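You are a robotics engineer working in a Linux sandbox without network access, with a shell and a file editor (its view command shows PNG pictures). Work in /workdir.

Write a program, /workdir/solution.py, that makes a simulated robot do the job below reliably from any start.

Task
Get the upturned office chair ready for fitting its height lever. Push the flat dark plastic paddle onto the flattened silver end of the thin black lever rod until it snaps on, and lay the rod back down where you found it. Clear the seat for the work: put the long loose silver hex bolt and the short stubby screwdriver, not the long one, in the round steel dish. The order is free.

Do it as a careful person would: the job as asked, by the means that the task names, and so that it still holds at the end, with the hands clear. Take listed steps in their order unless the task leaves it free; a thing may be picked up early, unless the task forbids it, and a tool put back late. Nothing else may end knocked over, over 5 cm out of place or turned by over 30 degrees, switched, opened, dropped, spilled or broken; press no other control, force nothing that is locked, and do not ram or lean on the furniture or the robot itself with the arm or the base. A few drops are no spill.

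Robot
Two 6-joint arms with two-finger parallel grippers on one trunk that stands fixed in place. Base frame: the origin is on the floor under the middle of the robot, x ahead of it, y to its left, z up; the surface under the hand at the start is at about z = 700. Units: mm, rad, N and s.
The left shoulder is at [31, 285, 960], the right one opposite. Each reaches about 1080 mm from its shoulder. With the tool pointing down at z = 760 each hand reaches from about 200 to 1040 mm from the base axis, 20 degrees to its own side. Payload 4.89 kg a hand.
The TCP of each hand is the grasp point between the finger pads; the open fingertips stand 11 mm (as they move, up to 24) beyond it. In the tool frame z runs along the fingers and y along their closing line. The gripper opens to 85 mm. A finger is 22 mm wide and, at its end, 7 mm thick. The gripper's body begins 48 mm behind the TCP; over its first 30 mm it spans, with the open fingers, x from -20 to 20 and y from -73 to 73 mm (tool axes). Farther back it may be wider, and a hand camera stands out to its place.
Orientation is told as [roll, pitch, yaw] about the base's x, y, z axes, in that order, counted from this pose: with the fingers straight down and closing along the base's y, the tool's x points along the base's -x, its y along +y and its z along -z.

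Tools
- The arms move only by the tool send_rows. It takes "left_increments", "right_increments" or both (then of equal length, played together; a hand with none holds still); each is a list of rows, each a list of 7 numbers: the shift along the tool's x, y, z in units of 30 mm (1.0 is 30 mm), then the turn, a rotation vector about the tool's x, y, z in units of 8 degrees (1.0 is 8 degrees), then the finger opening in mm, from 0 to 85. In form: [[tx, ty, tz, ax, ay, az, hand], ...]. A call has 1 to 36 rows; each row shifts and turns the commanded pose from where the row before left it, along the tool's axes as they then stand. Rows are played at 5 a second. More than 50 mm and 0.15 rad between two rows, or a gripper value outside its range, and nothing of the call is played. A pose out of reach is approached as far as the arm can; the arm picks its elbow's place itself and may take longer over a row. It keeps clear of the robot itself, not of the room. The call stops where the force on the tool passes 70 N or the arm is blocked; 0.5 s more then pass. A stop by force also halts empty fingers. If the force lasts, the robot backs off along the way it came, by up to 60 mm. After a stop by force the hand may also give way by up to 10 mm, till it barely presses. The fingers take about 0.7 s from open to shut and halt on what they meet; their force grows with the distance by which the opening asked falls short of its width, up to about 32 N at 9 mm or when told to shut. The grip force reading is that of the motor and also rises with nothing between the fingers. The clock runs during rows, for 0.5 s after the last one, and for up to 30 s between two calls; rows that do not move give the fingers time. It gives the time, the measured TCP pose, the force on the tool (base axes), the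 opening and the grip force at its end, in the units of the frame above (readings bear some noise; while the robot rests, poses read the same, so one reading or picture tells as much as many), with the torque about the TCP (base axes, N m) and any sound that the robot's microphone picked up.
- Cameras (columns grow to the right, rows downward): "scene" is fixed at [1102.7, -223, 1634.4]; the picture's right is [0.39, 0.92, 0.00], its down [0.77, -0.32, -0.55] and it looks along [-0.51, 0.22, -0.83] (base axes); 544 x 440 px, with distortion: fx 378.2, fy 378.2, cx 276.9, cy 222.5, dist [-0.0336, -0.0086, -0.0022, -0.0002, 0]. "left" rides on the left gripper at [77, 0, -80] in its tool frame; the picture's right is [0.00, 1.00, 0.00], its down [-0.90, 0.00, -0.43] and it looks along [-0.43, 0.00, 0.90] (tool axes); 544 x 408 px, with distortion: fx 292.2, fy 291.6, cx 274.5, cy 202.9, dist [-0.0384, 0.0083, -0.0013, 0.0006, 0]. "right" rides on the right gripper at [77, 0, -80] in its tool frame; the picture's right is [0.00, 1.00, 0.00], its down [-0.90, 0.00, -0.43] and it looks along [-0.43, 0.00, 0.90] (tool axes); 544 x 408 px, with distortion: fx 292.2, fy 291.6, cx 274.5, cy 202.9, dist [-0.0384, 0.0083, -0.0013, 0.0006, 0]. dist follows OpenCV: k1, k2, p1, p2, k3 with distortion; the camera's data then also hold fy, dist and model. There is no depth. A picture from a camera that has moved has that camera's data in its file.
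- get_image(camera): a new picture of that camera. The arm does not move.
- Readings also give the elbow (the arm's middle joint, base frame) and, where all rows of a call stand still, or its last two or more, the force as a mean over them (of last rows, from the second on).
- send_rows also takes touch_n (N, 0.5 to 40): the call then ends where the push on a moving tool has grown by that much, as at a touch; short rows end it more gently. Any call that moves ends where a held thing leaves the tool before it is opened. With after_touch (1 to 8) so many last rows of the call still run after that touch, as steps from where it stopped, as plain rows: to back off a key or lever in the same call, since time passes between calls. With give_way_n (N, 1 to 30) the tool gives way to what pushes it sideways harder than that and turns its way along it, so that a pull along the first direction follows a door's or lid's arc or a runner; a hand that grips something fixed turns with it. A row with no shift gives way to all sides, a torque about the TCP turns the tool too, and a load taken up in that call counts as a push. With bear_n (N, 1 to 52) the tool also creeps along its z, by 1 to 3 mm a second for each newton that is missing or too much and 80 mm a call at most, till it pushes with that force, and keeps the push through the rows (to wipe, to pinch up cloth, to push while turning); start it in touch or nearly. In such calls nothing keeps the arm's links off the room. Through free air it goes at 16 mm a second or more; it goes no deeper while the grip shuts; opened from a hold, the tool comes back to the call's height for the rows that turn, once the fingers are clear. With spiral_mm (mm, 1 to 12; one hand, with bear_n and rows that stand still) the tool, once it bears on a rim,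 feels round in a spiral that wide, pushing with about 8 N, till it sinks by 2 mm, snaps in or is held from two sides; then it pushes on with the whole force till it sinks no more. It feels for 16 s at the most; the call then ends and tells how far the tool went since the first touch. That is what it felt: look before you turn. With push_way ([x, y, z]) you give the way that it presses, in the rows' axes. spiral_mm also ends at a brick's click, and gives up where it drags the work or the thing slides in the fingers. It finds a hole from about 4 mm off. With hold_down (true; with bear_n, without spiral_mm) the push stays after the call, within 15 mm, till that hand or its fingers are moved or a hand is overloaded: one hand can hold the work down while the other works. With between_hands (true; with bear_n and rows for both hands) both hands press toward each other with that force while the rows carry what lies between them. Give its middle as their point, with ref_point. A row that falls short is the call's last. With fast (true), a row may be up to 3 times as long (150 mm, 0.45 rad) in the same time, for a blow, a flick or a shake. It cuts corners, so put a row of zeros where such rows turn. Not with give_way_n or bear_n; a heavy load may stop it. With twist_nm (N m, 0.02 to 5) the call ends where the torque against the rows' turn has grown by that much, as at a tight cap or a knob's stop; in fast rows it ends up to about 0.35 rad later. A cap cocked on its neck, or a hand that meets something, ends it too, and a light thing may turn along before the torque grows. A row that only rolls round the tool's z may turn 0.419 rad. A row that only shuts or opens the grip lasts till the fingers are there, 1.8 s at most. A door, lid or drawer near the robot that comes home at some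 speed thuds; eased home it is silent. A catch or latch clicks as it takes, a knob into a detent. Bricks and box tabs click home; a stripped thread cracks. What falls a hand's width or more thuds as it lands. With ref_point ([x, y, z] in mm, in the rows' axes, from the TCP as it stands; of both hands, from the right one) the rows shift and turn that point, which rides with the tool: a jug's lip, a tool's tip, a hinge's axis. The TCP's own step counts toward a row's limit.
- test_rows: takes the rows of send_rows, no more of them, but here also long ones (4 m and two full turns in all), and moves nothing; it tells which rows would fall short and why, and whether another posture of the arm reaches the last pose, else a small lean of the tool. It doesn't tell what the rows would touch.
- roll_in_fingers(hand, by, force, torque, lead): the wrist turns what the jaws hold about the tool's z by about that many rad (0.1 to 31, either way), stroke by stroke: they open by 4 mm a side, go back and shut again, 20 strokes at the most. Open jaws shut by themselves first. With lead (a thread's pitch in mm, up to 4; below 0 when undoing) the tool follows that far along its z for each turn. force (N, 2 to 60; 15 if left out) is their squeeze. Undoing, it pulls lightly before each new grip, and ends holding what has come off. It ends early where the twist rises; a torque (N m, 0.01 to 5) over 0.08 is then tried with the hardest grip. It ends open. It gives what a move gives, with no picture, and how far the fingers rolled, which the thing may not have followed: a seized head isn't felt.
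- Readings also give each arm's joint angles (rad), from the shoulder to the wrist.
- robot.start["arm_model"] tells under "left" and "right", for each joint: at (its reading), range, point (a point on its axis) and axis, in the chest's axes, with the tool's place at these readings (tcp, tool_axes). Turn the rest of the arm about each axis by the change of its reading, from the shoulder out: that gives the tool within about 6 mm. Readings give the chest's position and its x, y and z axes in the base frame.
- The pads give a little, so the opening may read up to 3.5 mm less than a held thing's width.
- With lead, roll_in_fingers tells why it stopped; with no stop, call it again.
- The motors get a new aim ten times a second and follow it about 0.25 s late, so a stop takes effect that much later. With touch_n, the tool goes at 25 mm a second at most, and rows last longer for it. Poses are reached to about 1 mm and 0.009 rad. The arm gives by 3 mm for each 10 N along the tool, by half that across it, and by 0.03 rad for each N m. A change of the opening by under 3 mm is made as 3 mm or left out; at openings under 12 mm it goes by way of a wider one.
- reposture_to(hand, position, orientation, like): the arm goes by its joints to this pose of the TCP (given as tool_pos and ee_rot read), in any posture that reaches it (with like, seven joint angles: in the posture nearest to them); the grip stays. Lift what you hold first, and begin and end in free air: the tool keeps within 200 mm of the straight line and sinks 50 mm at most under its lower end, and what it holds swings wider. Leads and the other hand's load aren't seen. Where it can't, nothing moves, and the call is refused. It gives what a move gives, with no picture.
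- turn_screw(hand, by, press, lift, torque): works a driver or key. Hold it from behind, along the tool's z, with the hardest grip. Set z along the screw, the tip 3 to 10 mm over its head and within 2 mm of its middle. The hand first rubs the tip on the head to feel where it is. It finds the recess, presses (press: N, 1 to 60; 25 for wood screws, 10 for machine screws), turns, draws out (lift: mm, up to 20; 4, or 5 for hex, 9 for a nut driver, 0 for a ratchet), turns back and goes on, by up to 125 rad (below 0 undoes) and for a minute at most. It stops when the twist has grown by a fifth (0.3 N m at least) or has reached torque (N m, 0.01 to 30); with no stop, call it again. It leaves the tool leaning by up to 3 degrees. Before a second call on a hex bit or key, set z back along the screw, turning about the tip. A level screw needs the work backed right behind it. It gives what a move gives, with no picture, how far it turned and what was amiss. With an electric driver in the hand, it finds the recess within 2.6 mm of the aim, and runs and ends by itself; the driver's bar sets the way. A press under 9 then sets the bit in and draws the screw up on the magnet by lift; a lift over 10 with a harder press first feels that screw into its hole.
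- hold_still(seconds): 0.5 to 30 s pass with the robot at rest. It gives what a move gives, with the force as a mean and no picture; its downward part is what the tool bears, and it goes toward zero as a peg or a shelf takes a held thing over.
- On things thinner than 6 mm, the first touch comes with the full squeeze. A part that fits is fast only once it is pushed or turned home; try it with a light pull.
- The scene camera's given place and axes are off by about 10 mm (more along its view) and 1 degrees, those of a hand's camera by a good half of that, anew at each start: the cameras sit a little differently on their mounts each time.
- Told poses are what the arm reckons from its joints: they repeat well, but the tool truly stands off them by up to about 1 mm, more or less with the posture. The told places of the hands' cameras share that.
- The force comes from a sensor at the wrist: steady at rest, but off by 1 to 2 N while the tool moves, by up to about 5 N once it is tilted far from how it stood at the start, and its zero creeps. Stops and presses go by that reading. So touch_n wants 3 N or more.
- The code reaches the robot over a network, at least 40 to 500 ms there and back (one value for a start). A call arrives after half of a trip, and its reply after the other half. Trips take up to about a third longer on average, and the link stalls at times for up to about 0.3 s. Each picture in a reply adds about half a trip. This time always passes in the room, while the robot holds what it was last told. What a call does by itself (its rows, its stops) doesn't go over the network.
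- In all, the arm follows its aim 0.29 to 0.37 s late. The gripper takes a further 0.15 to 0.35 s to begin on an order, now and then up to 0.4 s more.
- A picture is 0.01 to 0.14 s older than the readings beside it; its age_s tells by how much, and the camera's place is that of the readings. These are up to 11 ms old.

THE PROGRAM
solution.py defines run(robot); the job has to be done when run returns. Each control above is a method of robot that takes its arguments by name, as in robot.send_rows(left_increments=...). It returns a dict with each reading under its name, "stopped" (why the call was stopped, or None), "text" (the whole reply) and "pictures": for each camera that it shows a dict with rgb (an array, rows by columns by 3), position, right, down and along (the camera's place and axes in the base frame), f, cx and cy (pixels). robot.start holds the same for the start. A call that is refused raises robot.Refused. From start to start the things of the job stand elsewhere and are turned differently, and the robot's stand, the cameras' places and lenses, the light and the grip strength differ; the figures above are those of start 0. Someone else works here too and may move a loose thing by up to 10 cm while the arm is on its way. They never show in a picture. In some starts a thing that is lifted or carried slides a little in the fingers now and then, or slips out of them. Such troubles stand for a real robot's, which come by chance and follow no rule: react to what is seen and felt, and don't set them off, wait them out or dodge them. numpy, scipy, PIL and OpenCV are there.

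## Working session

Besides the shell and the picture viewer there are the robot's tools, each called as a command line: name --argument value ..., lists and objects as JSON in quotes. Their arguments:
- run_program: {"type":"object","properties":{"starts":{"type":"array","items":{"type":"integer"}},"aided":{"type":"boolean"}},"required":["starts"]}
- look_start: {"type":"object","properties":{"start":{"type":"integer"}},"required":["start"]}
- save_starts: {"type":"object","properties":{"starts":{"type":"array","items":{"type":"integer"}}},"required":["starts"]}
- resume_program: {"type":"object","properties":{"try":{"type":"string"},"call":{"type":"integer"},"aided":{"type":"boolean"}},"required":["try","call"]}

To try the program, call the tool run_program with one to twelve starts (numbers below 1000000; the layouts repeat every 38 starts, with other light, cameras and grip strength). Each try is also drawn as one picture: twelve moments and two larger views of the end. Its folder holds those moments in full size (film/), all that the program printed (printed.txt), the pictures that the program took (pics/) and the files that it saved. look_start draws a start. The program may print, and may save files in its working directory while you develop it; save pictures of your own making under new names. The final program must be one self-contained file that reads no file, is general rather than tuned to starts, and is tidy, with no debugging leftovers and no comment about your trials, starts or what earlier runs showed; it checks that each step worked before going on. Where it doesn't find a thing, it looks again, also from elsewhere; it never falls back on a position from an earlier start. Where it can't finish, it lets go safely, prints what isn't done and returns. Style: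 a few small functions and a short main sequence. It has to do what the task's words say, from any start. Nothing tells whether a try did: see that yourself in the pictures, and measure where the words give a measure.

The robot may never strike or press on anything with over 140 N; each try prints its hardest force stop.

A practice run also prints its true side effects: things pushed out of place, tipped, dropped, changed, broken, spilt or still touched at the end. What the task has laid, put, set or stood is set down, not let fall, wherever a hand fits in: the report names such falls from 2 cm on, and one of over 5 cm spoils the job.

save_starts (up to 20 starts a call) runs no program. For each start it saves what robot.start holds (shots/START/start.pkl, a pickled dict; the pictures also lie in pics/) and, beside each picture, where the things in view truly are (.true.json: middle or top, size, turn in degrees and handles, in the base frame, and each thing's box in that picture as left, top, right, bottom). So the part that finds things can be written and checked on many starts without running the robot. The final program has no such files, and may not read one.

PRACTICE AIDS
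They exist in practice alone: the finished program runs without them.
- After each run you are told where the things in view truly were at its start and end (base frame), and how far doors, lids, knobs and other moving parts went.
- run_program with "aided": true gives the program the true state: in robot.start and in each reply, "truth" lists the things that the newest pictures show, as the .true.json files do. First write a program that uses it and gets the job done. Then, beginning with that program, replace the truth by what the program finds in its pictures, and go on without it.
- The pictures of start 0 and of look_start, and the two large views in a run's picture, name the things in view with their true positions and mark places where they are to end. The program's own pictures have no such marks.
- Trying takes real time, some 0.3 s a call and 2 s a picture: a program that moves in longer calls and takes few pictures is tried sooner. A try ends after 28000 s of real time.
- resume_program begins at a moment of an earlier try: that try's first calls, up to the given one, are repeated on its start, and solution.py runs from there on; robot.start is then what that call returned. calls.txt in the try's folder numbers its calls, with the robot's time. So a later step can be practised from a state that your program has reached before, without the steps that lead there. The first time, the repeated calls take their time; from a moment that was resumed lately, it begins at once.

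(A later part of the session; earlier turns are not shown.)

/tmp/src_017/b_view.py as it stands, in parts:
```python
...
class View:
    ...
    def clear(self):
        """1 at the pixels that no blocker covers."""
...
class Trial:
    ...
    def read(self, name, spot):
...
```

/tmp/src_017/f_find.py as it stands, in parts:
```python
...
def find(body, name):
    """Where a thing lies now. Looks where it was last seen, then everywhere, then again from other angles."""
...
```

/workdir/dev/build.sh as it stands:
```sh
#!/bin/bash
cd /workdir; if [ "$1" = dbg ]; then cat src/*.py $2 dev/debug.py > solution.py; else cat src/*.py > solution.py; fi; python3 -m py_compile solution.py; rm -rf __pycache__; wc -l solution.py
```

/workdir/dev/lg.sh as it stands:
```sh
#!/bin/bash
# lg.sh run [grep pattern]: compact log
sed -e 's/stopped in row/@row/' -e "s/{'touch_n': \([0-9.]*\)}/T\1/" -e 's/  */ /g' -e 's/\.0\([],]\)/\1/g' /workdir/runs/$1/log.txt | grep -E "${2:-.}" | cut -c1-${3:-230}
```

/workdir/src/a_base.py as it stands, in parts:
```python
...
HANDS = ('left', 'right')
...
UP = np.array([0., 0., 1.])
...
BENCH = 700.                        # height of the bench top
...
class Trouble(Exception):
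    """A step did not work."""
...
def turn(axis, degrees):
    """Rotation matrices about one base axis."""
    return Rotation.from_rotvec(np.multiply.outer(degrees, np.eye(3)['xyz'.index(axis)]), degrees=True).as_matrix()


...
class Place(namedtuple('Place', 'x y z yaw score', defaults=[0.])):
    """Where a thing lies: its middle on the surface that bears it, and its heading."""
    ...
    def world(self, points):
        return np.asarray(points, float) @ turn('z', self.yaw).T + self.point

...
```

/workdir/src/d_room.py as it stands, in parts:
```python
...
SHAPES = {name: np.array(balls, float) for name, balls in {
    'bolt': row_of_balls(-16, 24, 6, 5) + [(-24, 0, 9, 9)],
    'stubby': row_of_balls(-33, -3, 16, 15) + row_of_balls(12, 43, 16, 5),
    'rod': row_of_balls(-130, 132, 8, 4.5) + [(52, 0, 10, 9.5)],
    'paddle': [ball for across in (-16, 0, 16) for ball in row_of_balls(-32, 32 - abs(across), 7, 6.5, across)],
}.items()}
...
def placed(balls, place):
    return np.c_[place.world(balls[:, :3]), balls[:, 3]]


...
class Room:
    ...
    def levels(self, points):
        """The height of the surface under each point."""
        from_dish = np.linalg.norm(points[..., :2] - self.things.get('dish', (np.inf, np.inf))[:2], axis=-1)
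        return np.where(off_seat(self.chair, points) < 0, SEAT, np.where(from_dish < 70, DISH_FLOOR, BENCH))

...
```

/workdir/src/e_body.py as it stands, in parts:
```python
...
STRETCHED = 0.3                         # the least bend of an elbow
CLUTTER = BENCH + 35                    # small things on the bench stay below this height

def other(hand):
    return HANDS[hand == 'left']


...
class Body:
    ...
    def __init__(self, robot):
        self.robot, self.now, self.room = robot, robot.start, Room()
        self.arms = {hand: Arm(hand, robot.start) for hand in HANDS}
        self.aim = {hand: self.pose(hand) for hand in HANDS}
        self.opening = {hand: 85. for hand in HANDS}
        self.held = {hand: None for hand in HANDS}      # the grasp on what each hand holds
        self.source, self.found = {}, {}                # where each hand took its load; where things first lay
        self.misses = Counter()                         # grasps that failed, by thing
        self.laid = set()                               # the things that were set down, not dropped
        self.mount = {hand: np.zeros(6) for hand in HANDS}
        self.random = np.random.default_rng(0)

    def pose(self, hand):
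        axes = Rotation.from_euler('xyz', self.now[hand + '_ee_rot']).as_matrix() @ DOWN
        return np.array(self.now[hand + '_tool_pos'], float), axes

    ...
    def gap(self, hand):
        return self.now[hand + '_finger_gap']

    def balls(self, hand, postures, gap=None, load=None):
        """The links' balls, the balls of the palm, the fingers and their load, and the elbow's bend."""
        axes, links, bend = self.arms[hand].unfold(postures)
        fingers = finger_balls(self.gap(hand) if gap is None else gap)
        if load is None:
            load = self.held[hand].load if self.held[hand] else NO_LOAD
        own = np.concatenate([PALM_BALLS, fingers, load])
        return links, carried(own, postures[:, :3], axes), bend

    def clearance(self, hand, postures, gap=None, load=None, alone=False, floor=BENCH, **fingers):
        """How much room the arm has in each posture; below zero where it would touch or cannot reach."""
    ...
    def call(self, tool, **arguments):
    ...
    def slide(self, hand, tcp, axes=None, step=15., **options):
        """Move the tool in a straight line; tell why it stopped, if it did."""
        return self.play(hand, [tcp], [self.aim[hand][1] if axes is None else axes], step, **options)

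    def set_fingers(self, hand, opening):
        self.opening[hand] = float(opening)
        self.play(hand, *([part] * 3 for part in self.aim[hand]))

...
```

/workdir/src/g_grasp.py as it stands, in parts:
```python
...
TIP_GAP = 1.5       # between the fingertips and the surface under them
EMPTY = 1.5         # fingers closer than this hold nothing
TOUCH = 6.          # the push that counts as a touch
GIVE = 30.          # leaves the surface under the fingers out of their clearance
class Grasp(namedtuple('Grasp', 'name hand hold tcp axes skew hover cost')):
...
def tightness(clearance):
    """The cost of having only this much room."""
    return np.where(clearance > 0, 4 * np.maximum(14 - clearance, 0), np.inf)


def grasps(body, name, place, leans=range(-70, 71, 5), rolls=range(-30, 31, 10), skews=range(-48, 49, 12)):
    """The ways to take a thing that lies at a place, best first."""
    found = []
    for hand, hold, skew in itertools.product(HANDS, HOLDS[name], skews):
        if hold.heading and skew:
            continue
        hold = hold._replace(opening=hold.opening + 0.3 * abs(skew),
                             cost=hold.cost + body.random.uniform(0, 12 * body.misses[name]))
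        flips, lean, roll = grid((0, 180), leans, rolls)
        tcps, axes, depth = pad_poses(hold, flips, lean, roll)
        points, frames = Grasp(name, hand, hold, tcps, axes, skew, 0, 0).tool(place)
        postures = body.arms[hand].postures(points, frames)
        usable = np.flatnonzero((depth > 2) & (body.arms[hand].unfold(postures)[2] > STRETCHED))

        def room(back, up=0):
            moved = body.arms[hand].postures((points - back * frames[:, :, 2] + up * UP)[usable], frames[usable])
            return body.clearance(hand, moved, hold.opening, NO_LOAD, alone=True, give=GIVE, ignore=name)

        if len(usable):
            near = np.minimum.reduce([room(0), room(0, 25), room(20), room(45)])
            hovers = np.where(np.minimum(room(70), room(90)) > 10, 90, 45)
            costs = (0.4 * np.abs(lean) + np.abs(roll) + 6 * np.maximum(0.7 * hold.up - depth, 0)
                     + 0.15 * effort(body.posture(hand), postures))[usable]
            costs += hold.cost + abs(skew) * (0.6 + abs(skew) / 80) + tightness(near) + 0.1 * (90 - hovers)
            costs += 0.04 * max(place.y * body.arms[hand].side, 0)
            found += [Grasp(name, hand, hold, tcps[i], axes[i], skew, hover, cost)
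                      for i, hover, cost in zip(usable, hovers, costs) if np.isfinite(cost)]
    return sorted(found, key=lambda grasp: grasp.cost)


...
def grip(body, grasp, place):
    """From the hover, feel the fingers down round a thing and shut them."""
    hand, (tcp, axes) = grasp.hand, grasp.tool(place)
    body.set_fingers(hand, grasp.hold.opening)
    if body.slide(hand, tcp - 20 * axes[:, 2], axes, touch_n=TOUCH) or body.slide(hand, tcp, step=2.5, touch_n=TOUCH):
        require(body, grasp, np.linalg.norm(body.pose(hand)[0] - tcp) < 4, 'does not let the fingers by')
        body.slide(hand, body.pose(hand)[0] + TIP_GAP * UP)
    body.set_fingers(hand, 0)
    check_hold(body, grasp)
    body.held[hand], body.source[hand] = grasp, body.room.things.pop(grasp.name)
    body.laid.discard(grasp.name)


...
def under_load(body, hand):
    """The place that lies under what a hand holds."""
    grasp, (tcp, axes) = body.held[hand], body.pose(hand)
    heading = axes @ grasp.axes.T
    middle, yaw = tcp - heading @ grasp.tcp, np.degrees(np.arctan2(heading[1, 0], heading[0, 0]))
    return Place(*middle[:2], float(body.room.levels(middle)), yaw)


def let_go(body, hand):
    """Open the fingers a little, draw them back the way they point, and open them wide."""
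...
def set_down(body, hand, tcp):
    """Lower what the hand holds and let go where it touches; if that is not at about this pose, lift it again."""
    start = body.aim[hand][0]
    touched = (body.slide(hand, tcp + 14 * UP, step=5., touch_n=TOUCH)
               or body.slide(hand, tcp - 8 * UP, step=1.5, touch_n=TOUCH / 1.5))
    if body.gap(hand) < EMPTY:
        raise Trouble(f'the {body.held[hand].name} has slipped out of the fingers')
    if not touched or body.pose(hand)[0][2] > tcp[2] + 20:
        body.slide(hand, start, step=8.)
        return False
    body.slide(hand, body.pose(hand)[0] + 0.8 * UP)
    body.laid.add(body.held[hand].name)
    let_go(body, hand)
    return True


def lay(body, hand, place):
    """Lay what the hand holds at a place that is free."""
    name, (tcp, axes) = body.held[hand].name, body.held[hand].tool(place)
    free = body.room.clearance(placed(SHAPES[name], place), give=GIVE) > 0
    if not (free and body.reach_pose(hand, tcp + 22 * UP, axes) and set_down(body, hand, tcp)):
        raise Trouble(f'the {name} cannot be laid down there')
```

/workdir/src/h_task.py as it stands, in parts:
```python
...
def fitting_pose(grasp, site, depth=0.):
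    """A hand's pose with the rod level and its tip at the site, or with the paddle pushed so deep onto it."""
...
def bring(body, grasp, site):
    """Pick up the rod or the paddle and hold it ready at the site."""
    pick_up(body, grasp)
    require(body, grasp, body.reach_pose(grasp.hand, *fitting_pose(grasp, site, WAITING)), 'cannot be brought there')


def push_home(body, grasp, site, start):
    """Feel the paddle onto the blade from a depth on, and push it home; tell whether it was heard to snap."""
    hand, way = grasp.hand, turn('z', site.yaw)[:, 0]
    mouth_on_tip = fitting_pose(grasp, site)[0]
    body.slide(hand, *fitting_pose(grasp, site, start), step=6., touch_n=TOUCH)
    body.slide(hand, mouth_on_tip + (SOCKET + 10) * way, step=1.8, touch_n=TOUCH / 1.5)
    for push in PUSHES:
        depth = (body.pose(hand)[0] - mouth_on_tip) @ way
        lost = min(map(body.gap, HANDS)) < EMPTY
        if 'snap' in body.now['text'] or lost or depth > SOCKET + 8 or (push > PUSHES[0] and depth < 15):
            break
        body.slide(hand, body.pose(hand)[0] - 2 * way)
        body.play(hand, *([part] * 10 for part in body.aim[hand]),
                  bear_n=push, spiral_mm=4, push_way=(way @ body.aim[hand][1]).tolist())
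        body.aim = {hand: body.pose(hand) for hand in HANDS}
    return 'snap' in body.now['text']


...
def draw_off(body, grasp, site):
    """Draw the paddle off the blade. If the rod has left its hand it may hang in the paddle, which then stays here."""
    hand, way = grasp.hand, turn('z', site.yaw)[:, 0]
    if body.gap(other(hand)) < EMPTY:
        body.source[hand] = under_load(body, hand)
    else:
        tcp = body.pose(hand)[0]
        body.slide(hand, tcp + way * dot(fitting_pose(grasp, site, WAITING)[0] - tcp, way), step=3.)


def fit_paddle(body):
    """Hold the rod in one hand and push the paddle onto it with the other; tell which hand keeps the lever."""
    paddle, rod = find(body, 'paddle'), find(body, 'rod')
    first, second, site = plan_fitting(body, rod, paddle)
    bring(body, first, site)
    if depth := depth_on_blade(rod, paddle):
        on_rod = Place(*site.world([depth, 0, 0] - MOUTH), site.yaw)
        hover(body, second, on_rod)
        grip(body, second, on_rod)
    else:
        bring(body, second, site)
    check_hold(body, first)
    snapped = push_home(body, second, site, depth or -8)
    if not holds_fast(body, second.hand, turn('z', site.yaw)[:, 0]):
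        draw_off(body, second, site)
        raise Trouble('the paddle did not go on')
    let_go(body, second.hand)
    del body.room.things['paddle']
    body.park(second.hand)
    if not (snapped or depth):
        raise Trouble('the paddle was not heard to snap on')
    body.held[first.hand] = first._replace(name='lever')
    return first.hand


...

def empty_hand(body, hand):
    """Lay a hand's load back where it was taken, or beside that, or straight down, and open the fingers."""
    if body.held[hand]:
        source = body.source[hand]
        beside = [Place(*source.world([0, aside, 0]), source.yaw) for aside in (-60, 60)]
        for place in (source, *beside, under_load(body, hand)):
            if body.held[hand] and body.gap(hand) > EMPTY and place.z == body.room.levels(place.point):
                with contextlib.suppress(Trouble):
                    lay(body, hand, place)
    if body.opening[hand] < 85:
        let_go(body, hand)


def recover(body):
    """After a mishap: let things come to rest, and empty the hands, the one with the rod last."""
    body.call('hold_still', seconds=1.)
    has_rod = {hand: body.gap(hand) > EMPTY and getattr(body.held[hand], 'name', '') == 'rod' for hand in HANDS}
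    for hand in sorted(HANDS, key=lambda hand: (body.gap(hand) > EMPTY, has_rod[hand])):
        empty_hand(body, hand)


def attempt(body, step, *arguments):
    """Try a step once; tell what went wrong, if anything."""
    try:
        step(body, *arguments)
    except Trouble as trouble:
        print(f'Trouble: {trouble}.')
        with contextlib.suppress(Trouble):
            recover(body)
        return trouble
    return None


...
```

```bash
cd /workdir; for s in 53 81 65 76 68 50; do echo == $s; dev/lg.sh 019_start$s 'PICK|PRINT|inhand|left the tool|pushed|chair|reach|cpu|fast' 130 | sed -e 's/ roll0//' -e 's/ sk0//' ; done
```

```text
== 53
chair (1105.4,113.1,770 y15.2 s0.34) mounts [-2.1 4.5 1.9] [ 0.8 2.7 -19.9]
#39 PICK bolt left tilt45 sk-48 (1, 6.7, 10, 42.4, 0, 0.0) hv90 c96
 inhand bolt [-0.6 -0.4 -2.5] dyaw -1.0 tilt 6
#63 PICK stubby right tilt40 (27, 13, 5, 21, 0, 25.0) hv90 c46
 inhand stubby [-4.2 -0.5 0.1] dyaw 0.0 tilt 22
#90 PICK rod left tilt0 (-20, 7.2, 8, 30, 0, 0.0) hv90 c9
#99 PICK paddle right tilt0 (-12, 7, 46, 66, 0, 0.0) hv90 c3
 inhand rod [ 0.4 -0.4 -0. ] dyaw 0.4 tilt 90
 inhand paddle [0.7 0.3 0.1] dyaw -0.4 tilt 90
pushed True
fast True
 inhand lever [ 1.1 -0.8 -1.1] dyaw 0.4 tilt 91
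PRINT Done.
cpu 15
== 81
chair (1056.4,214.1,770 y16.2 s0.33) mounts [0.3 5.4 0.3] [-1. 0.7 10.1]
#40 PICK bolt left tilt30 (11, 6, 10, 28, 0, 8.0) hv90 c45
 inhand bolt [-0.1 -0.8 0.3] dyaw -2.0 tilt 0
#64 PICK stubby left tilt51 roll-10 sk48 (-20, 15, 32, 66.4, 0, 0.0) hv90 c99
PRINT Trouble: the stubby does not sit between the fingers.
#78 PICK stubby left tilt51 roll-10 sk48 (-20, 15, 32, 66.4, 0, 10.231151579895597) hv90 c100
PRINT Trouble: the stubby does not sit between the fingers.
#92 PICK stubby left tilt51 roll-10 sk48 (-20, 15, 32, 66.4, 0, 22.687266808067374) hv90 c113
PRINT Trouble: the stubby does not sit between the fingers.
#105 PICK stubby left tilt56 roll-10 sk36 (-14, 15, 32, 53.8, 0, 16.180836676079224) hv90 c87
PRINT Trouble: the stubby does not sit between the fingers.
#118 PICK stubby left tilt56 roll-10 sk36 (-14, 15, 32, 53.8, 0, 16.444164179539815) hv90 c87
PRINT Trouble: the stubby does not sit between the fingers.
#131 PICK stubby left tilt51 roll-10 sk36 (-20, 15, 32, 62.8, 0, 19.122349531138816) hv90 c89
PRINT Trouble: the stubby does not sit between the fingers.
#144 PICK stubby left tilt51 roll-10 sk36 (-20, 15, 32, 62.8, 0, 44.148281379679936) hv90 c114
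PRINT Trouble: the stubby does not sit between the fingers.
#157 PICK stubby left tilt51 roll-10 sk24 (-14, 15, 32, 50.2, 0, 22.905889390386637) hv90 c77
PRINT Trouble: the stubby does not sit between the fingers.
#170 PICK stubby left tilt51 roll-10 sk12 (-20, 15, 32, 55.6, 0, 6.549082569105654) hv90 c48
 inhand stubby [1.8 0.3 0.7] dyaw 0.8 tilt 27
#197 PICK rod left tilt0 (-20, 7.2, 8, 30, 0, 0.0) hv90 c4
#206 PICK paddle right tilt10 (-12, 7, 46, 66, 0, 0.0) hv90 c11
 inhand rod [ 1.1 0.3 -0. ] dyaw 0.4 tilt 91
 inhand paddle [-1.5 -0.2 0.1] dyaw 0.3 tilt 90
pushed True
fast True
 inhand lever [ 1.5 -0. -1.1] dyaw -0.1 tilt 92
PRINT Done.
cpu 24
== 65
chair (1105,212.4,770 y15.4 s0.35) mounts [-3.6 7.2 3.8] [-3.2 10.9 -0. ]
#36 PICK bolt left tilt50 sk12 (1, 6.7, 10, 31.6, 0, 0.0) hv90 c42
PRINT Trouble: the bolt does not sit between the fingers.
#57 PICK bolt left tilt35 (1, 6.7, 10, 28, 0, 9.092746143699497) hv90 c41
 inhand bolt [-2.3 -0.4 -1.2] dyaw -1.7 tilt 1
#81 PICK stubby left tilt35 sk12 (-20, 15, 32, 55.6, 0, 0.0) hv90 c28
 inhand stubby [ 0.5 0. -3.7] dyaw 0.1 tilt 4
#107 PICK rod left tilt10 (-20, 7.2, 8, 30, 0, 0.0) hv90 c70
#116 PICK paddle right tilt30 (-12, 7, 46, 66, 0, 0.0) hv90 c20
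 inhand rod [ 3.2 0.3 -1.1] dyaw 0.3 tilt 90
 inhand paddle [1.1 1.5 0.5] dyaw 0.2 tilt 90
pushed True
fast True
 inhand lever [ 2.9 0.2 -2. ] dyaw 0.1 tilt 91
PRINT Done.
cpu 18
== 76
chair (954.9,115.8,770 y15.5 s0.39) mounts [ 1.8 -1.2 3.6] [-6.1 3.7 -3.6]
#37 PICK bolt left tilt65 sk24 (-8, 7.3, 10, 35.2, 0, 8.0) hv90 c68
 inhand bolt [-1.6 -1.1 -3.5] dyaw -1.1 tilt 22
 #48 t105 left 6r T6.0 [492.9 224.1 773.9] F [ 0.1 0.9 -0.4] gap 0.0 33.8 @row 6 (left hand): the held thing left the tool
PRINT Trouble: the bolt has slipped out of the fingers.
#58 PICK bolt left tilt0 (1, 6.7, 10, 28, 0, 0.0) hv90 c20
 inhand bolt [ 0. -2.2 -0.4] dyaw -3.9 tilt 60
#83 PICK stubby right tilt35 (-20, 15, 32, 52, 0, 0.0) hv90 c15
 inhand stubby [ 1.1 -0.1 -0.2] dyaw 0.9 tilt 0
#109 PICK rod left tilt0 (-20, 7.2, 8, 30, 0, 0.0) hv90 c8
#118 PICK paddle right tilt0 (-12, 7, 46, 66, 0, 0.0) hv90 c3
 inhand rod [ 2. -0.1 -0. ] dyaw -0.2 tilt 89
 inhand paddle [ 1.5 -0.1 -0.8] dyaw -0.3 tilt 90
pushed True
fast True
 inhand lever [ 2.6 -0.3 -0.2] dyaw 0.4 tilt 91
PRINT Done.
cpu 19
== 68
chair (1156.3,213.8,770 y15.2 s0.31) mounts [-2.9 0. 2.1] [2.4 2.5 3.3]
#61 PICK bolt left tilt45 (0, 6, 58, 76, 90, 30.0) hv90 c63
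 inhand bolt [-0.4 -0.8 -0.8] dyaw -2.3 tilt 24
#85 PICK stubby left tilt30 (-20, 15, 32, 52, 0, 0.0) hv45 c18
 inhand stubby [0.8 0.5 1.1] dyaw 1.2 tilt 29
#111 PICK rod left tilt0 (-20, 7.2, 8, 30, 0, 0.0) hv90 c8
#120 PICK paddle right tilt30 (-12, 7, 46, 66, 0, 0.0) hv90 c20
 inhand rod [ 1.5 0.1 -0.2] dyaw 0.6 tilt 90
 inhand paddle [0.4 0.3 0.7] dyaw 0.6 tilt 90
pushed True
fast True
 inhand lever [ 1. -0.1 -0.8] dyaw 0.5 tilt 92
PRINT Done.
cpu 20
== 50
chair (1104.8,162.6,770 y15.2 s0.38) mounts [ 5.3 2.5 -12.5] [ 1.1 -3.3 3.4]
#40 PICK bolt left tilt15 (1, 6.7, 10, 28, 0, 0.0) hv45 c21
 inhand bolt [-0.3 -0.9 -0.4] dyaw -1.1 tilt 0
#64 PICK stubby left tilt30 (-20, 15, 32, 52, 0, 0.0) hv90 c13
 inhand stubby [ 0.2 -0.2 0.3] dyaw -1.0 tilt 0
#91 PICK rod left tilt10 (-20, 7.2, 8, 30, 0, 0.0) hv90 c19
#100 PICK paddle right tilt0 (-12, 7, 46, 66, 0, 0.0) hv90 c3
 inhand rod [ 0.3 -0.1 -1.2] dyaw -0.4 tilt 90
 inhand paddle [ 1. -0.9 -1.1] dyaw -0.2 tilt 90
pushed True
fast True
 inhand lever [ 2.6 -0.3 -3.1] dyaw 0.4 tilt 95
PRINT Done.
cpu 17
```

```bash
cd /workdir && dev/lg.sh 019_start81 . 170 | sed -n '/#64 PICK/,/#170 PICK/p' | grep -E 'sight stubby|gap|PICK' ; echo; dev/lg.sh 019_start65 . 170 | sed -n '/#36 PICK/,/#57 PICK/p'; echo;  dev/lg.sh 019_start68 . 170 | sed -n '1,/#61 PICK/p'
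```

```text
#64 PICK stubby left tilt51 roll-10 sk48 (-20, 15, 32, 66.4, 0, 0.0) hv90 c99
 #70 t164 left 3r [1046. 54.5 800.3] F [0.7 1.3 1.7] gap 48.3 36.3 
 #78 sight stubby r130 (1050.4,28.6,770 y-96.8 s0.93) true [1049, 28, 786] y-96.0 tilt0
#78 PICK stubby left tilt51 roll-10 sk48 (-20, 15, 32, 66.4, 0, 10.231151579895597) hv90 c100
 #84 t196 left 3r [1046.7 51.2 798.6] F [0.7 1.1 2.5] gap 48.1 35.4 
 #92 sight stubby r130 (1054.6,25.3,770 y-88.8 s0.92) true [1054, 25, 786] y-88.0 tilt0
#92 PICK stubby left tilt51 roll-10 sk48 (-20, 15, 32, 66.4, 0, 22.687266808067374) hv90 c113
 #97 t228 left 3r [1048. 47.8 798.3] F [0.4 1.3 1.1] gap 48.1 35.7 
 #105 sight stubby r130 (1059.4,23.1,770 y-81.0 s0.94) true [1059, 22, 786] y-80.0 tilt0
#105 PICK stubby left tilt56 roll-10 sk36 (-14, 15, 32, 53.8, 0, 16.180836676079224) hv90 c87
 #110 t259 left 3r [1050.4 40.3 797.7] F [0.3 1.4 1.6] gap 46.8 35.9 
 #118 sight stubby r130 (1058.3,17.9,770 y-80.1 s0.94) true [1058, 18, 786] y-79.0 tilt0
#118 PICK stubby left tilt56 roll-10 sk36 (-14, 15, 32, 53.8, 0, 16.444164179539815) hv90 c87
 #123 t291 left 3r [1049. 35.5 797.1] F [0.2 0.7 1.5] gap 46.8 36.6 
 #131 sight stubby r130 (1056.1,12.8,770 y-77.5 s0.91) true [1057, 12, 786] y-79.0 tilt0
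#131 PICK stubby left tilt51 roll-10 sk36 (-20, 15, 32, 62.8, 0, 19.122349531138816) hv90 c89
 #136 t322 left 3r [1046.3 34.9 799.9] F [0.1 0.8 0.4] gap 47.2 36.6 
 #144 sight stubby r130 (1057.4,11.2,770 y-78.9 s0.93) true [1057, 11, 786] y-78.0 tilt0
#144 PICK stubby left tilt51 roll-10 sk36 (-20, 15, 32, 62.8, 0, 44.148281379679936) hv90 c114
 #149 t354 left 3r [1049.3 33.2 801.6] F [0.7 1. 2.5] gap 38.0 36.4 
 #157 sight stubby r130 (1061.5,18.9,770 y-61.6 s0.94) true [1061, 18, 786] y-60.0 tilt0
#157 PICK stubby left tilt51 roll-10 sk24 (-14, 15, 32, 50.2, 0, 22.905889390386637) hv90 c77
 #162 t385 left 3r [1047.7 32.8 798.7] F [ 1.6 -0.2 2.8] gap 35.7 36.6 
 #170 sight stubby r130 (1061.4,22.6,770 y-46.7 s0.91) true [1061, 23, 786] y-46.0 tilt0
#170 PICK stubby left tilt51 roll-10 sk12 (-20, 15, 32, 55.6, 0, 6.549082569105654) hv90 c48

#36 PICK bolt left tilt50 roll0 sk12 (1, 6.7, 10, 31.6, 0, 0.0) hv90 c42
 #39 still bolt True true [1035, 21, 779] y-64.0 tilt0
 #43 t110 left 3r [1028.6 27.7 796.6] F [ 3. 2.7 -3. ] gap 0.0 33.9 
PRINT Trouble: the bolt does not sit between the fingers.
#43 RECOVER
 #49 sight dish r130 (529.3,96.8,700 y0.0 s0.78) true [529, 95, 721] y-99.0 tilt0
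 #53 sight bolt r130 (1002.1,76.3,770 y-59.6 s0.82) true [1003, 76, 779] y-63.0 tilt0
 #57 sight bolt r130 (1004.3,73.2,770 y-61.2 s0.80) true [1003, 76, 779] y-63.0 tilt0
#57 PICK bolt left tilt35 roll0 sk0 (1, 6.7, 10, 28, 0, 9.092746143699497) hv90 c41

 #27 sight bolt r280 (974.8,447,770 y15.1 s0.70) true [1035, 25, 779] y-104.0 tilt0
 #27 sight stubby r280 (984.7,350.6,770 y76.5 s0.93) true [984, 352, 786] y77.0 tilt0
chair (1156.3,213.8,770 y15.2 s0.31) mounts [-2.9 0. 2.1] [2.4 2.5 3.3]
 #30 sight dish r260 (328.4,-164.1,700 y0.0 s0.31) true [573, 263, 721] y149.0 tilt0
 #33 sight dish r260 (569.7,266.6,700 y0.0 s0.69) true [573, 263, 721] y149.0 tilt0
 #35 sight dish r130 (575,262.5,700 y0.0 s0.79) true [573, 263, 721] y149.0 tilt0
 #39 sight bolt r130 (993.2,377.1,770 y-102.6 s0.53) true [1035, 25, 779] y-104.0 tilt0
 #41 sight bolt r260 (1017.7,469.7,770 y10.5 s0.63) true [1035, 25, 779] y-104.0 tilt0
 #43 sight bolt r260 (1049.5,489.4,700 y5.4 s0.64) true [1035, 25, 779] y-104.0 tilt0
 #45 sight bolt r260 (974.5,447,770 y15.4 s0.71) true [1035, 25, 779] y-104.0 tilt0
 #49 sight bolt r130 (922.1,370,770 y-151.1 s0.49) true [1035, 25, 779] y-104.0 tilt0
 #51 sight bolt r260 (989.3,379.4,770 y-110.9 s0.66) true [1035, 25, 779] y-104.0 tilt0
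 #53 sight bolt r260 (486.9,290.9,700 y41.7 s0.57) true [1035, 25, 779] y-104.0 tilt0
 #55 sight bolt r260 (497.2,318.1,700 y-138.3 s0.65) true [1035, 25, 779] y-104.0 tilt0
 #57 sight bolt r260 (1034.6,22.5,770 y-103.3 s0.89) true [1035, 25, 779] y-104.0 tilt0
 #61 sight bolt r130 (1035.5,24,770 y-102.4 s0.91) true [1035, 25, 779] y-104.0 tilt0
#61 PICK bolt left tilt45 roll0 sk0 (0, 6, 58, 76, 90, 30.0) hv90 c63
```

```bash
cd /workdir && python3 - <<'EOF'
def sub(f,a,b):
    s=open(f).read(); assert s.count(a)==1,(f,a,s.count(a)); open(f,'w').write(s.replace(a,b))
sub('src/g_grasp.py',"""            costs += hold.cost + abs(skew) * (0.6 + abs(skew) / 80) + tightness(near) + 0.1 * (90 - hovers)
            costs += 0.04 * max(place.y * body.arms[hand].side, 0)
""","""            turning = abs(skew) * (0.6 + abs(skew) / 80) * np.sqrt(hold.width / 10)
            crossing = 0.04 * max(place.y * body.arms[hand].side, 0)
            costs += hold.cost + turning + crossing + tightness(near) + 0.1 * (90 - hovers)
""")
EOF
cat > dev/inject.py <<'EOF'


_push, _lay, _into = push_home, lay, into_dish
_plan = []
def _lose(body, hand, up=0):
    print('INJECT lose', body.held[hand].name)
    body.set_fingers(hand, body.gap(hand) + 14)
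    if up: body.slide(hand, body.aim[hand][0] + up * UP)
    body.set_fingers(hand, 0)
def push_home(body, grasp, site, start):
    what = _plan.pop(0) if _plan else None
    hand, way = grasp.hand, turn('z', site.yaw)[:, 0]
    if what == 'paddle': _lose(body, hand)
    if what == 'rod': _lose(body, other(hand)); raise Trouble('injected')
    if what in ('part_rod', 'part_paddle'):
        body.slide(hand, *fitting_pose(grasp, site, start), step=6., touch_n=TOUCH)
        body.slide(hand, fitting_pose(grasp, site, 33 if what == 'part_rod' else 24)[0], step=1.8, touch_n=TOUCH)
        _lose(body, other(hand) if what == 'part_rod' else hand, 20)
        return False
    r = _push(body, grasp, site, start)
    return r and what != 'unheard'
_once = [1]
def lay(body, hand, place):
    if body.held[hand].name == 'lever' and _once:
        _once.clear(); _lose(body, hand); raise Trouble('injected')
    return _lay(body, hand, place)
def into_dish(body, name):
    if 'dish' not in body.room.things:
        find(body, 'dish')
        k = int(abs(body.robot.start['left_tool_pos'][0] * 10)) % 3
        _plan.extend([['paddle', 'rod', 'part_rod'], ['paddle', 'part_paddle'], ['rod', 'unheard']][k]); print('INJECT', _plan)
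EOF
dev/build.sh dbg dev/inject.py
```

```text
1453 solution.py
```

run_program --starts '[1,3,9,12]' --aided true

```text
start 1: the program ran to its end; ended at 432 s after 185 calls; force stops 0; side effects: none; picture: runs/020_start1/film.png
truly, at the start (base frame, mm): height lever rod middle [586.0, -124.0, 708.0], turned -90.0 degrees; hex bolt middle [973.0, 184.0, 779.0], turned 13.0 degrees; steel parts dish middle [617.0, 241.0, 721.0], turned -94.0 degrees; stubby screwdriver middle [970.0, 88.0, 786.0], turned 153.0 degrees; lever paddle middle [641.0, -300.0, 707.0], turned -90.0 degrees; sponge middle [795.0, -410.0, 716.0]; castor middle [893.0, 190.0, 1229.0], turned -90.0 degrees; cross-head screwdriver middle [1053.0, -294.0, 711.0], turned -22.0 degrees; third castor wheel middle [893.0, 187.0, 1245.0], turned to -0.0 degrees (shut 0.0, open 360.0); worn castor middle [991.0, -124.0, 1229.0], turned -90.0 degrees; worn castor wheel middle [991.0, -127.0, 1245.0], turned to -0.0 degrees (shut 0.0, open 360.0); parts drawer middle [667.0, -470.0, 591.0], slid to 0.0 (shut 0.0, open 330.0)
truly, at the end (base frame, mm): height lever rod middle [586.0, -125.0, 708.0], turned -90.0 degrees; hex bolt middle [973.0, 184.0, 779.0], turned 13.0 degrees; steel parts dish middle [617.0, 241.0, 721.0], turned -94.0 degrees; stubby screwdriver middle [970.0, 88.0, 786.0], turned 153.0 degrees
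truly, parts that move: third castor wheel turns from 0 (shut) to 360 (open) degrees: -0 at the start, -0 to -0 on the way, -0 at the end; worn castor wheel turns from 0 (shut) to 360 (open) degrees: -0 at the start, -0 to -0 on the way, -0 at the end; parts drawer slides from 0 (shut) to 330 (open) mm: 0 at the start, 0 to 0 on the way, 0 at the end; tool drawer slides from 0 (shut) to 330 (open) mm: 0 at the start, 0 to 0 on the way, 0 at the end; lever keeper screw turns from 0 (shut) to 1080 (open) degrees: 0 at the start, 0 to 0 on the way, 0 at the end; tilt tension knob turns from 0 (shut) to 2160 (open) degrees: 720 at the start, 720 to 720 on the way, 720 at the end; gas lift socket turns from 0 (shut) to 12 (open) degrees: -0 at the start, -0 to -0 on the way, -0 at the end; keeper tab washer turns from 0 (shut) to 180 (open) degrees: -0 at the start, -0 to -0 on the way, -0 at the end

start 3: the program ran to its end; ended at 603 s after 284 calls; force stops 0; side effects: none; picture: runs/020_start3/film.png
truly, at the start (base frame, mm): height lever rod middle [536.0, -24.0, 708.0], turned -90.0 degrees; hex bolt middle [880.0, 380.0, 779.0], turned -39.0 degrees; steel parts dish middle [619.0, 180.0, 721.0], turned -49.0 degrees; stubby screwdriver middle [1011.0, 167.0, 786.0], turned 38.0 degrees; castor middle [843.0, 290.0, 1229.0], turned -90.0 degrees; third castor wheel middle [843.0, 287.0, 1245.0], turned to -0.0 degrees (shut 0.0, open 360.0); lever paddle middle [591.0, -200.0, 707.0], turned -90.0 degrees; sponge middle [745.0, -310.0, 716.0]; worn castor middle [941.0, -24.0, 1229.0], turned -90.0 degrees; worn castor wheel middle [941.0, -27.0, 1245.0], turned to -0.0 degrees (shut 0.0, open 360.0)
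truly, at the end (base frame, mm): height lever rod middle [536.0, -27.0, 708.0], turned -90.0 degrees; hex bolt middle [880.0, 380.0, 779.0], turned -39.0 degrees; steel parts dish middle [619.0, 180.0, 721.0], turned -49.0 degrees; stubby screwdriver middle [1011.0, 167.0, 786.0], turned 38.0 degrees
truly, parts that move: third castor wheel turns from 0 (shut) to 360 (open) degrees: -0 at the start, -0 to -0 on the way, -0 at the end; worn castor wheel turns from 0 (shut) to 360 (open) degrees: -0 at the start, -0 to -0 on the way, -0 at the end; tool drawer slides from 0 (shut) to 330 (open) mm: 0 at the start, 0 to 0 on the way, 0 at the end; tilt tension knob turns from 0 (shut) to 2160 (open) degrees: 720 at the start, 720 to 720 on the way, 720 at the end; gas lift socket turns from 0 (shut) to 12 (open) degrees: -0 at the start, -0 to -0 on the way, -0 at the end; gas lift column slides from 0 (shut) to 100 (open) mm: 69.2 at the start, 69.2 to 69.2 on the way, 69.2 at the end; lever keeper screw turns from 0 (shut) to 1080 (open) degrees: 0 at the start, 0 to 0 on the way, 0 at the end; keeper tab washer turns from 0 (shut) to 180 (open) degrees: -0 at the start, -0 to -0 on the way, -0 at the end

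start 9: the program ran to its end; ended at 426 s after 187 calls; force stops 0; side effects: none; picture: runs/020_start9/film.png
truly, at the start (base frame, mm): height lever rod middle [397.0, -7.0, 708.0], turned -135.0 degrees; hex bolt middle [868.0, -54.0, 779.0], turned -148.0 degrees; steel parts dish middle [792.0, 215.0, 721.0], turned -153.0 degrees; stubby screwdriver middle [968.0, -424.0, 786.0], turned -23.0 degrees; worn castor middle [684.0, -293.0, 1229.0], turned -135.0 degrees; worn castor wheel middle [682.0, -296.0, 1245.0], turned to -0.0 degrees (shut 0.0, open 360.0); cross-head screwdriver middle [608.0, -457.0, 711.0], turned -67.0 degrees; near right plate screw middle [858.0, -288.0, 767.0], turned -119.0 degrees; castor middle [836.0, -1.0, 1229.0], turned -135.0 degrees; third castor wheel middle [834.0, -4.0, 1245.0], turned to -0.0 degrees (shut 0.0, open 360.0); gas lift column middle [971.0, -242.0, 1090.0], slid to 69.2 (shut 0.0, open 100.0); five-star base middle [971.0, -242.0, 1168.0], turned to -0.0 degrees (shut 0.0, open 360.0); lever keeper screw middle [921.0, -233.0, 792.0], turned to 0.0 degrees (shut 0.0, open 1080.0); keeper tab washer middle [925.0, -233.0, 789.0], turned to -0.0 degrees (shut 0.0, open 180.0); sponge middle [343.0, -357.0, 716.0]; castor middle [915.0, -528.0, 1229.0], turned -135.0 degrees
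truly, at the end (base frame, mm): height lever rod middle [398.0, -7.0, 708.0], turned -135.0 degrees; hex bolt middle [868.0, -54.0, 779.0], turned -148.0 degrees; steel parts dish middle [792.0, 215.0, 721.0], turned -153.0 degrees; stubby screwdriver middle [968.0, -424.0, 786.0], turned -23.0 degrees; worn castor wheel middle [682.0, -296.0, 1245.0], turned to -0.0 degrees (shut 0.0, open 360.0); worn castor middle [684.0, -293.0, 1229.0], turned -135.0 degrees; spray bottle trigger middle [90.0, -608.0, 925.0], turned to -0.0 degrees (shut 0.0, open 20.0)
truly, parts that move: worn castor wheel turns from 0 (shut) to 360 (open) degrees: -0 at the start, -0 to -0 on the way, -0 at the end; third castor wheel turns from 0 (shut) to 360 (open) degrees: -0 at the start, -0 to -0 on the way, -0 at the end; gas lift column slides from 0 (shut) to 100 (open) mm: 69.2 at the start, 69.2 to 69.2 on the way, 69.2 at the end; five-star base turns from 0 (shut) to 360 (open) degrees: -0 at the start, -0 to -0 on the way, -0 at the end; lever keeper screw turns from 0 (shut) to 1080 (open) degrees: 0 at the start, 0 to 0 on the way, 0 at the end; keeper tab washer turns from 0 (shut) to 180 (open) degrees: -0 at the start, -0 to -0 on the way, -0 at the end; first castor wheel turns from 0 (shut) to 360 (open) degrees: -0 at the start, -0 to -0 on the way, -0 at the end; gas lift socket turns from 0 (shut) to 12 (open) degrees: -0 at the start, -0 to -0 on the way, -0 at the end

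start 12: the program ran to its end; ended at 515 s after 243 calls; force stops 0; side effects: none; picture: runs/020_start12/film.png
truly, at the start (base frame, mm): height lever rod middle [536.0, -74.0, 708.0], turned -90.0 degrees; hex bolt middle [964.0, 285.0, 779.0], turned -10.0 degrees; steel parts dish middle [544.0, 238.0, 721.0], turned 173.0 degrees; stubby screwdriver middle [942.0, 61.0, 786.0], turned -161.0 degrees; lever paddle middle [591.0, -250.0, 707.0], turned -90.0 degrees; castor middle [843.0, 240.0, 1229.0], turned -90.0 degrees; third castor wheel middle [843.0, 237.0, 1245.0], turned to -0.0 degrees (shut 0.0, open 360.0); sponge middle [745.0, -360.0, 716.0]; worn castor middle [941.0, -74.0, 1229.0], turned -90.0 degrees; worn castor wheel middle [941.0, -77.0, 1245.0], turned to -0.0 degrees (shut 0.0, open 360.0); cross-head screwdriver middle [1003.0, -244.0, 711.0], turned -22.0 degrees
truly, at the end (base frame, mm): height lever rod middle [536.0, -74.0, 708.0], turned -89.0 degrees; hex bolt middle [964.0, 285.0, 779.0], turned -10.0 degrees; steel parts dish middle [544.0, 238.0, 721.0], turned 173.0 degrees; stubby screwdriver middle [942.0, 61.0, 786.0], turned -161.0 degrees
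truly, parts that move: third castor wheel turns from 0 (shut) to 360 (open) degrees: -0 at the start, -0 to -0 on the way, -0 at the end; worn castor wheel turns from 0 (shut) to 360 (open) degrees: -0 at the start, -0 to -0 on the way, -0 at the end; tool drawer slides from 0 (shut) to 330 (open) mm: 0 at the start, 0 to 0 on the way, 0 at the end; tilt tension knob turns from 0 (shut) to 2160 (open) degrees: 720 at the start, 720 to 720 on the way, 720 at the end; gas lift socket turns from 0 (shut) to 12 (open) degrees: -0 at the start, -0 to -0 on the way, -0 at the end; lever keeper screw turns from 0 (shut) to 1080 (open) degrees: 0 at the start, 0 to 0 on the way, 0 at the end; keeper tab washer turns from 0 (shut) to 180 (open) degrees: -0 at the start, -0 to -0 on the way, -0 at the end; gas lift column slides from 0 (shut) to 100 (open) mm: 69.2 at the start, 69.2 to 69.2 on the way, 69.2 at the end
```

```bash
cd /workdir; for s in 1 3 9 12; do echo == $s; dev/lg.sh 020_start$s 'PICK|PRINT|left the tool|pushed|reach|fast|plan|sight (lever|rod|paddle) r130' 120 | sed -e 's/ roll0.*//' ; done
```

```text
== 1
PRINT INJECT ['rod', 'unheard']
 #39 sight paddle r130 (641.6,-299.8,700 y0.0 s0.67) true [641, -300, 707] y-90.0 tilt90
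 #43 sight rod r130 (585.3,-124.1,700 y-0.1 s0.88) true [586, -124, 708] y-90.0 tilt92
plan left [ 30. -60. 45. 45.] depth None
#43 PICK rod left tilt0
#51 PICK paddle right tilt0
PRINT INJECT lose rod
PRINT Trouble: injected.
 #78 sight paddle r130 (640.6,-301.3,700 y-0.1 s0.68) true [641, -300, 707] y-90.0 tilt90
 #80 sight rod r130 (711,-89.9,700 y45.0 s0.96) true [712, -88, 708] y-45.0 tilt92
plan left [-134.4 1.1 45. -0.1] depth None
#80 PICK rod left tilt0
#89 PICK paddle right tilt0
pushed False
fast True
PRINT Trouble: the paddle was not heard to snap on.
 #125 sight paddle r130 (617,-182.6,700 y45.4 s0.63) true [617, -183, 707] y-45.0 tilt91
 #127 sight rod r130 (711.5,-88.5,700 y45.2 s0.90) true [711, -88, 709] y-45.0 tilt91
plan left [-107.6 -27.5 45. -25.3] depth 41.10692873950491
#127 PICK rod left tilt0
pushed False
fast True
PRINT INJECT lose lever
PRINT Trouble: injected.
 #164 sight lever r130 (793.3,-134.3,700 y22.1 s0.91) true [794, -134, 709] y-68.0 tilt91
#164 PICK lever right tilt0
 #182 sight lever r130 (585.8,-126.3,700 y0.3 s0.91) true [586, -125, 708] y-90.0 tilt92
 #184 sight lever r130 (585.8,-126.5,700 y0.3 s0.91) true [586, -125, 708] y-90.0 tilt92
PRINT Done.
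== 3
PRINT INJECT ['paddle', 'part_paddle']
 #38 sight paddle r130 (590.5,-200.8,700 y-0.1 s0.68) true [591, -200, 707] y-90.0 tilt90
 #42 sight rod r130 (535.2,-26,700 y-0.0 s0.91) true [536, -24, 708] y-90.0 tilt92
plan left [ 30. -60. 45. 0.] depth None
#42 PICK rod left tilt20
#51 PICK paddle right tilt0
PRINT INJECT lose paddle
pushed False
fast False
PRINT Trouble: the paddle did not go on.
 #93 sight paddle r130 (497.3,-86.8,700 y0.0 s0.73) true [498, -88, 707] y-91.0 tilt90
 #95 sight rod r130 (537.4,-25.1,700 y0.1 s0.92) true [538, -26, 708] y-90.0 tilt92
plan left [ 27.7 -61. 45. -0.1] depth None
#95 PICK rod left tilt20
#103 PICK paddle right tilt0
PRINT INJECT lose paddle
pushed False
fast False
PRINT Trouble: the paddle did not go on.
 #146 sight paddle r130 (425,-81.1,700 y-3.5 s0.49) true [388, -25, 700] y-90.0 tilt96
 #148 sight paddle r130 (402.5,-30.2,700 y-3.3 s0.50) true [388, -25, 700] y-90.0 tilt96
 #150 sight paddle r130 (397.3,-25.7,700 y2.3 s0.57) true [388, -25, 700] y-90.0 tilt96
 #152 sight rod r130 (538.2,-24,700 y0.3 s0.94) true [539, -25, 708] y-89.0 tilt92
plan left [ 26.7 -62.2 45. -0.3] depth 33.58248082835085
#152 PICK rod left tilt20
pushed False
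fast False
PRINT Trouble: the paddle did not go on.
 #221 sight paddle r130 (494.4,-86.9,700 y-0.2 s0.72) true [495, -88, 707] y-90.0 tilt90
 #223 sight rod r130 (537.8,-23.2,700 y0.5 s0.93) true [538, -24, 708] y-89.0 tilt92
plan left [ 26.9 -63.1 45. -0.5] depth None
#223 PICK rod left tilt20
#231 PICK paddle right tilt0
pushed True
fast True
PRINT INJECT lose lever
PRINT Trouble: injected.
 #263 sight lever r130 (713.5,-83.7,700 y-0.2 s0.94) true [714, -84, 709] y-90.0 tilt91
#263 PICK lever right tilt0
 #281 sight lever r130 (535.2,-28.4,700 y0.1 s0.92) true [536, -27, 708] y-90.0 tilt92
 #283 sight lever r130 (535.3,-28.6,700 y-0.1 s0.92) true [536, -27, 708] y-90.0 tilt92
PRINT Done.
== 9
PRINT INJECT ['rod', 'unheard']
 #39 sight paddle r130 (313.1,-170.9,700 y-44.6 s0.76) true [312, -171, 707] y-135.0 tilt90
 #43 sight rod r130 (397.8,-6.9,700 y-45.2 s0.90) true [397, -7, 708] y-135.0 tilt92
plan left [ 30. -60. 45. 0.] depth None
#43 PICK rod left tilt30
#52 PICK paddle right tilt0
PRINT INJECT lose rod
PRINT Trouble: injected.
 #79 sight paddle r130 (312.8,-170.8,700 y-42.9 s0.65) true [312, -170, 707] y-134.0 tilt90
 #81 sight rod r130 (471.9,-167.2,700 y-45.3 s0.93) true [472, -167, 708] y-135.0 tilt92
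plan right [-95.9 0.2 45. 0. ] depth None
#81 PICK rod right tilt10
#89 PICK paddle left tilt0
pushed False
fast True
PRINT Trouble: the paddle was not heard to snap on.
 #126 sight paddle r130 (380.7,-74.4,700 y-45.6 s0.69) true [380, -75, 707] y-135.0 tilt91
 #128 sight rod r130 (474.3,-169.2,700 y-45.1 s0.91) true [474, -169, 709] y-135.0 tilt91
plan right [-99.1 0.2 45. -20.1] depth 41.244947658647376
#128 PICK rod right tilt0
pushed False
fast True
PRINT INJECT lose lever
PRINT Trouble: injected.
 #167 sight lever r130 (466.8,-230.2,700 y-65.1 s0.87) true [466, -231, 709] y-155.0 tilt91
#167 PICK lever right tilt0
 #184 sight lever r130 (398.8,-7,700 y-45.1 s0.88) true [398, -7, 708] y-135.0 tilt93
 #186 sight lever r130 (398.6,-6.5,700 y-45.1 s0.89) true [398, -7, 708] y-135.0 tilt93
PRINT Done.
== 12
PRINT INJECT ['paddle', 'rod', 'part_rod']
 #37 sight paddle r130 (592.8,-250,700 y0.4 s0.69) true [591, -250, 707] y-90.0 tilt90
 #41 sight rod r130 (536.3,-74.1,700 y-0.1 s0.93) true [536, -74, 708] y-90.0 tilt92
plan left [ 30. -60. 45. 20.] depth None
#41 PICK rod left tilt10
#49 PICK paddle right tilt0
PRINT INJECT lose paddle
pushed False
fast False
PRINT Trouble: the paddle did not go on.
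 #91 sight paddle r130 (506.3,-154.9,700 y20.9 s0.70) true [505, -156, 707] y-69.0 tilt90
 #93 sight rod r130 (537.2,-73.3,700 y-0.1 s0.93) true [537, -74, 708] y-90.0 tilt92
plan left [ 29.2 -60.8 45. 20. ] depth None
#93 PICK rod left tilt10
#101 PICK paddle right tilt0
PRINT INJECT lose rod
PRINT Trouble: injected.
 #128 sight paddle r130 (503.8,-156.1,700 y20.1 s0.63) true [505, -155, 707] y-69.0 tilt90
 #130 sight rod r130 (692.6,-89.6,700 y19.6 s0.92) true [694, -89, 708] y-70.0 tilt92
plan left [-133.9 0.4 45. 0.4] depth None
#130 PICK rod left tilt10
#139 PICK paddle right tilt0
PRINT INJECT lose rod
pushed False
fast False
PRINT Trouble: the paddle did not go on.
 #181 sight paddle r130 (530.8,-146.1,700 y18.7 s0.64) true [532, -145, 707] y-70.0 tilt90
 #183 sight rod r130 (682.2,-91.4,700 y20.0 s0.91) true [683, -90, 709] y-70.0 tilt91
plan left [-123.5 -0.4 45. -0.1] depth 13.604573376731409
#183 PICK rod left tilt10
pushed True
fast True
PRINT INJECT lose lever
PRINT Trouble: injected.
 #222 sight lever r130 (705.4,-82.4,700 y20.6 s0.95) true [704, -82, 709] y-70.0 tilt91
#222 PICK lever right tilt0
 #240 sight lever r130 (534.1,-75,700 y0.4 s0.89) true [536, -74, 708] y-89.0 tilt92
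 #242 sight lever r130 (534.4,-74.8,700 y0.3 s0.89) true [536, -74, 708] y-89.0 tilt92
PRINT Done.
```

```bash
cd /workdir && python3 - <<'EOF'
def sub(f,a,b):
    s=open(f).read(); assert s.count(a)==1,(f,a,s.count(a)); open(f,'w').write(s.replace(a,b))
h='src/h_task.py'
sub(h,"""    bring(body, first, site)
    if depth""","""    bring(body, first, site)
    body.source[first.hand] = under_load(body, first.hand)
    if depth""")
s=open(h).read()
a=s.index('def empty_hand'); b=s.index('def attempt')
s=s[:a]+'''def empty_hand(body, hand):
    """Lay a hand's load down at its refuge, or beside that, or else on whatever is under it; open the fingers."""
    for aside in (0, -60, 60):
        if body.bears(hand):
            refuge = body.refuge[hand]
            with contextlib.suppress(Trouble):
                lay(body, hand, Place(*refuge.world([0, aside, 0]), refuge.yaw))
    if body.bears(hand):
        body.slide(hand, np.r_[body.pose(hand)[0][:2], BENCH], step=3., touch_n=TOUCH)
    if body.opening[hand] < 85:
        let_go(body, hand)


def recover(body):
    """After a mishap: let things come to rest, and empty the hands, the one that bears the rod last."""
    body.call('hold_still', seconds=1.)
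    for hand in sorted(HANDS, key=lambda hand: body.bears(hand) and 1 + (body.held[hand].name == 'rod')):
        empty_hand(body, hand)


'''+s[b:]
s=s.replace('body.source[','body.refuge[')
s=s.replace("lost = min(map(body.gap, HANDS)) < EMPTY","lost = not all(map(body.bears, HANDS))")
s=s.replace("    if body.gap(other(hand)) < EMPTY:\n","    if not body.bears(other(hand)):\n")
open(h,'w').write(s)
g='src/g_grasp.py'
sub(g,"body.source[hand]","body.refuge[hand]")
sub(g,"EMPTY = 1.5         # fingers closer than this hold nothing\n","")
sub(g,"    if body.gap(hand) < EMPTY:\n","    if not body.bears(hand):\n")
sub(g,"    free = body.room.clearance(placed(SHAPES[name], place), give=GIVE) > 0\n","    free = body.room.levels(place.point) == place.z and body.room.clearance(placed(SHAPES[name], place), give=GIVE) > 0\n")
e='src/e_body.py'
sub(e,"        self.source, self.found = {}, {}                # where each hand took its load; where things first lay\n",
"""        self.refuge = {}                                # where each hand lays its load down after a mishap
        self.found = {}                                 # where things were first picked up
""")
sub(e,"CLUTTER = BENCH + 35 ","EMPTY = 1.5                             # fingers closer than this hold nothing\nCLUTTER = BENCH + 35 ")
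sub(e,"""    def balls(self, hand""","""    def bears(self, hand):
        return bool(self.held[hand]) and self.gap(hand) > EMPTY

    def balls(self, hand""")
EOF
dev/build.sh dbg; python3 dev/fake.py 5 15
```

```text
1426 solution.py
5 bolt:l tilt30 roll0 sk0 hd0 hv90 c35 | stubby:r tilt61 roll10 sk-36 hd0 hv90 c93 | site[ 30. -60.  45.  20.] | rod:l tilt0 roll0 sk0 hd0 hv90 c4 | paddle:r tilt10 roll0 sk0 hd0 hv90 c12 65c 613r 7s
15 bolt:l tilt40 roll0 sk-48 hd0 hv90 c82 | stubby:r tilt51 roll10 sk0 hd0 hv90 c36 | site[ 30. -60.  45.  45.] | rod:l tilt0 roll0 sk0 hd0 hv90 c8 | paddle:r tilt0 roll0 sk0 hd0 hv90 c1 63c 557r 6s
```

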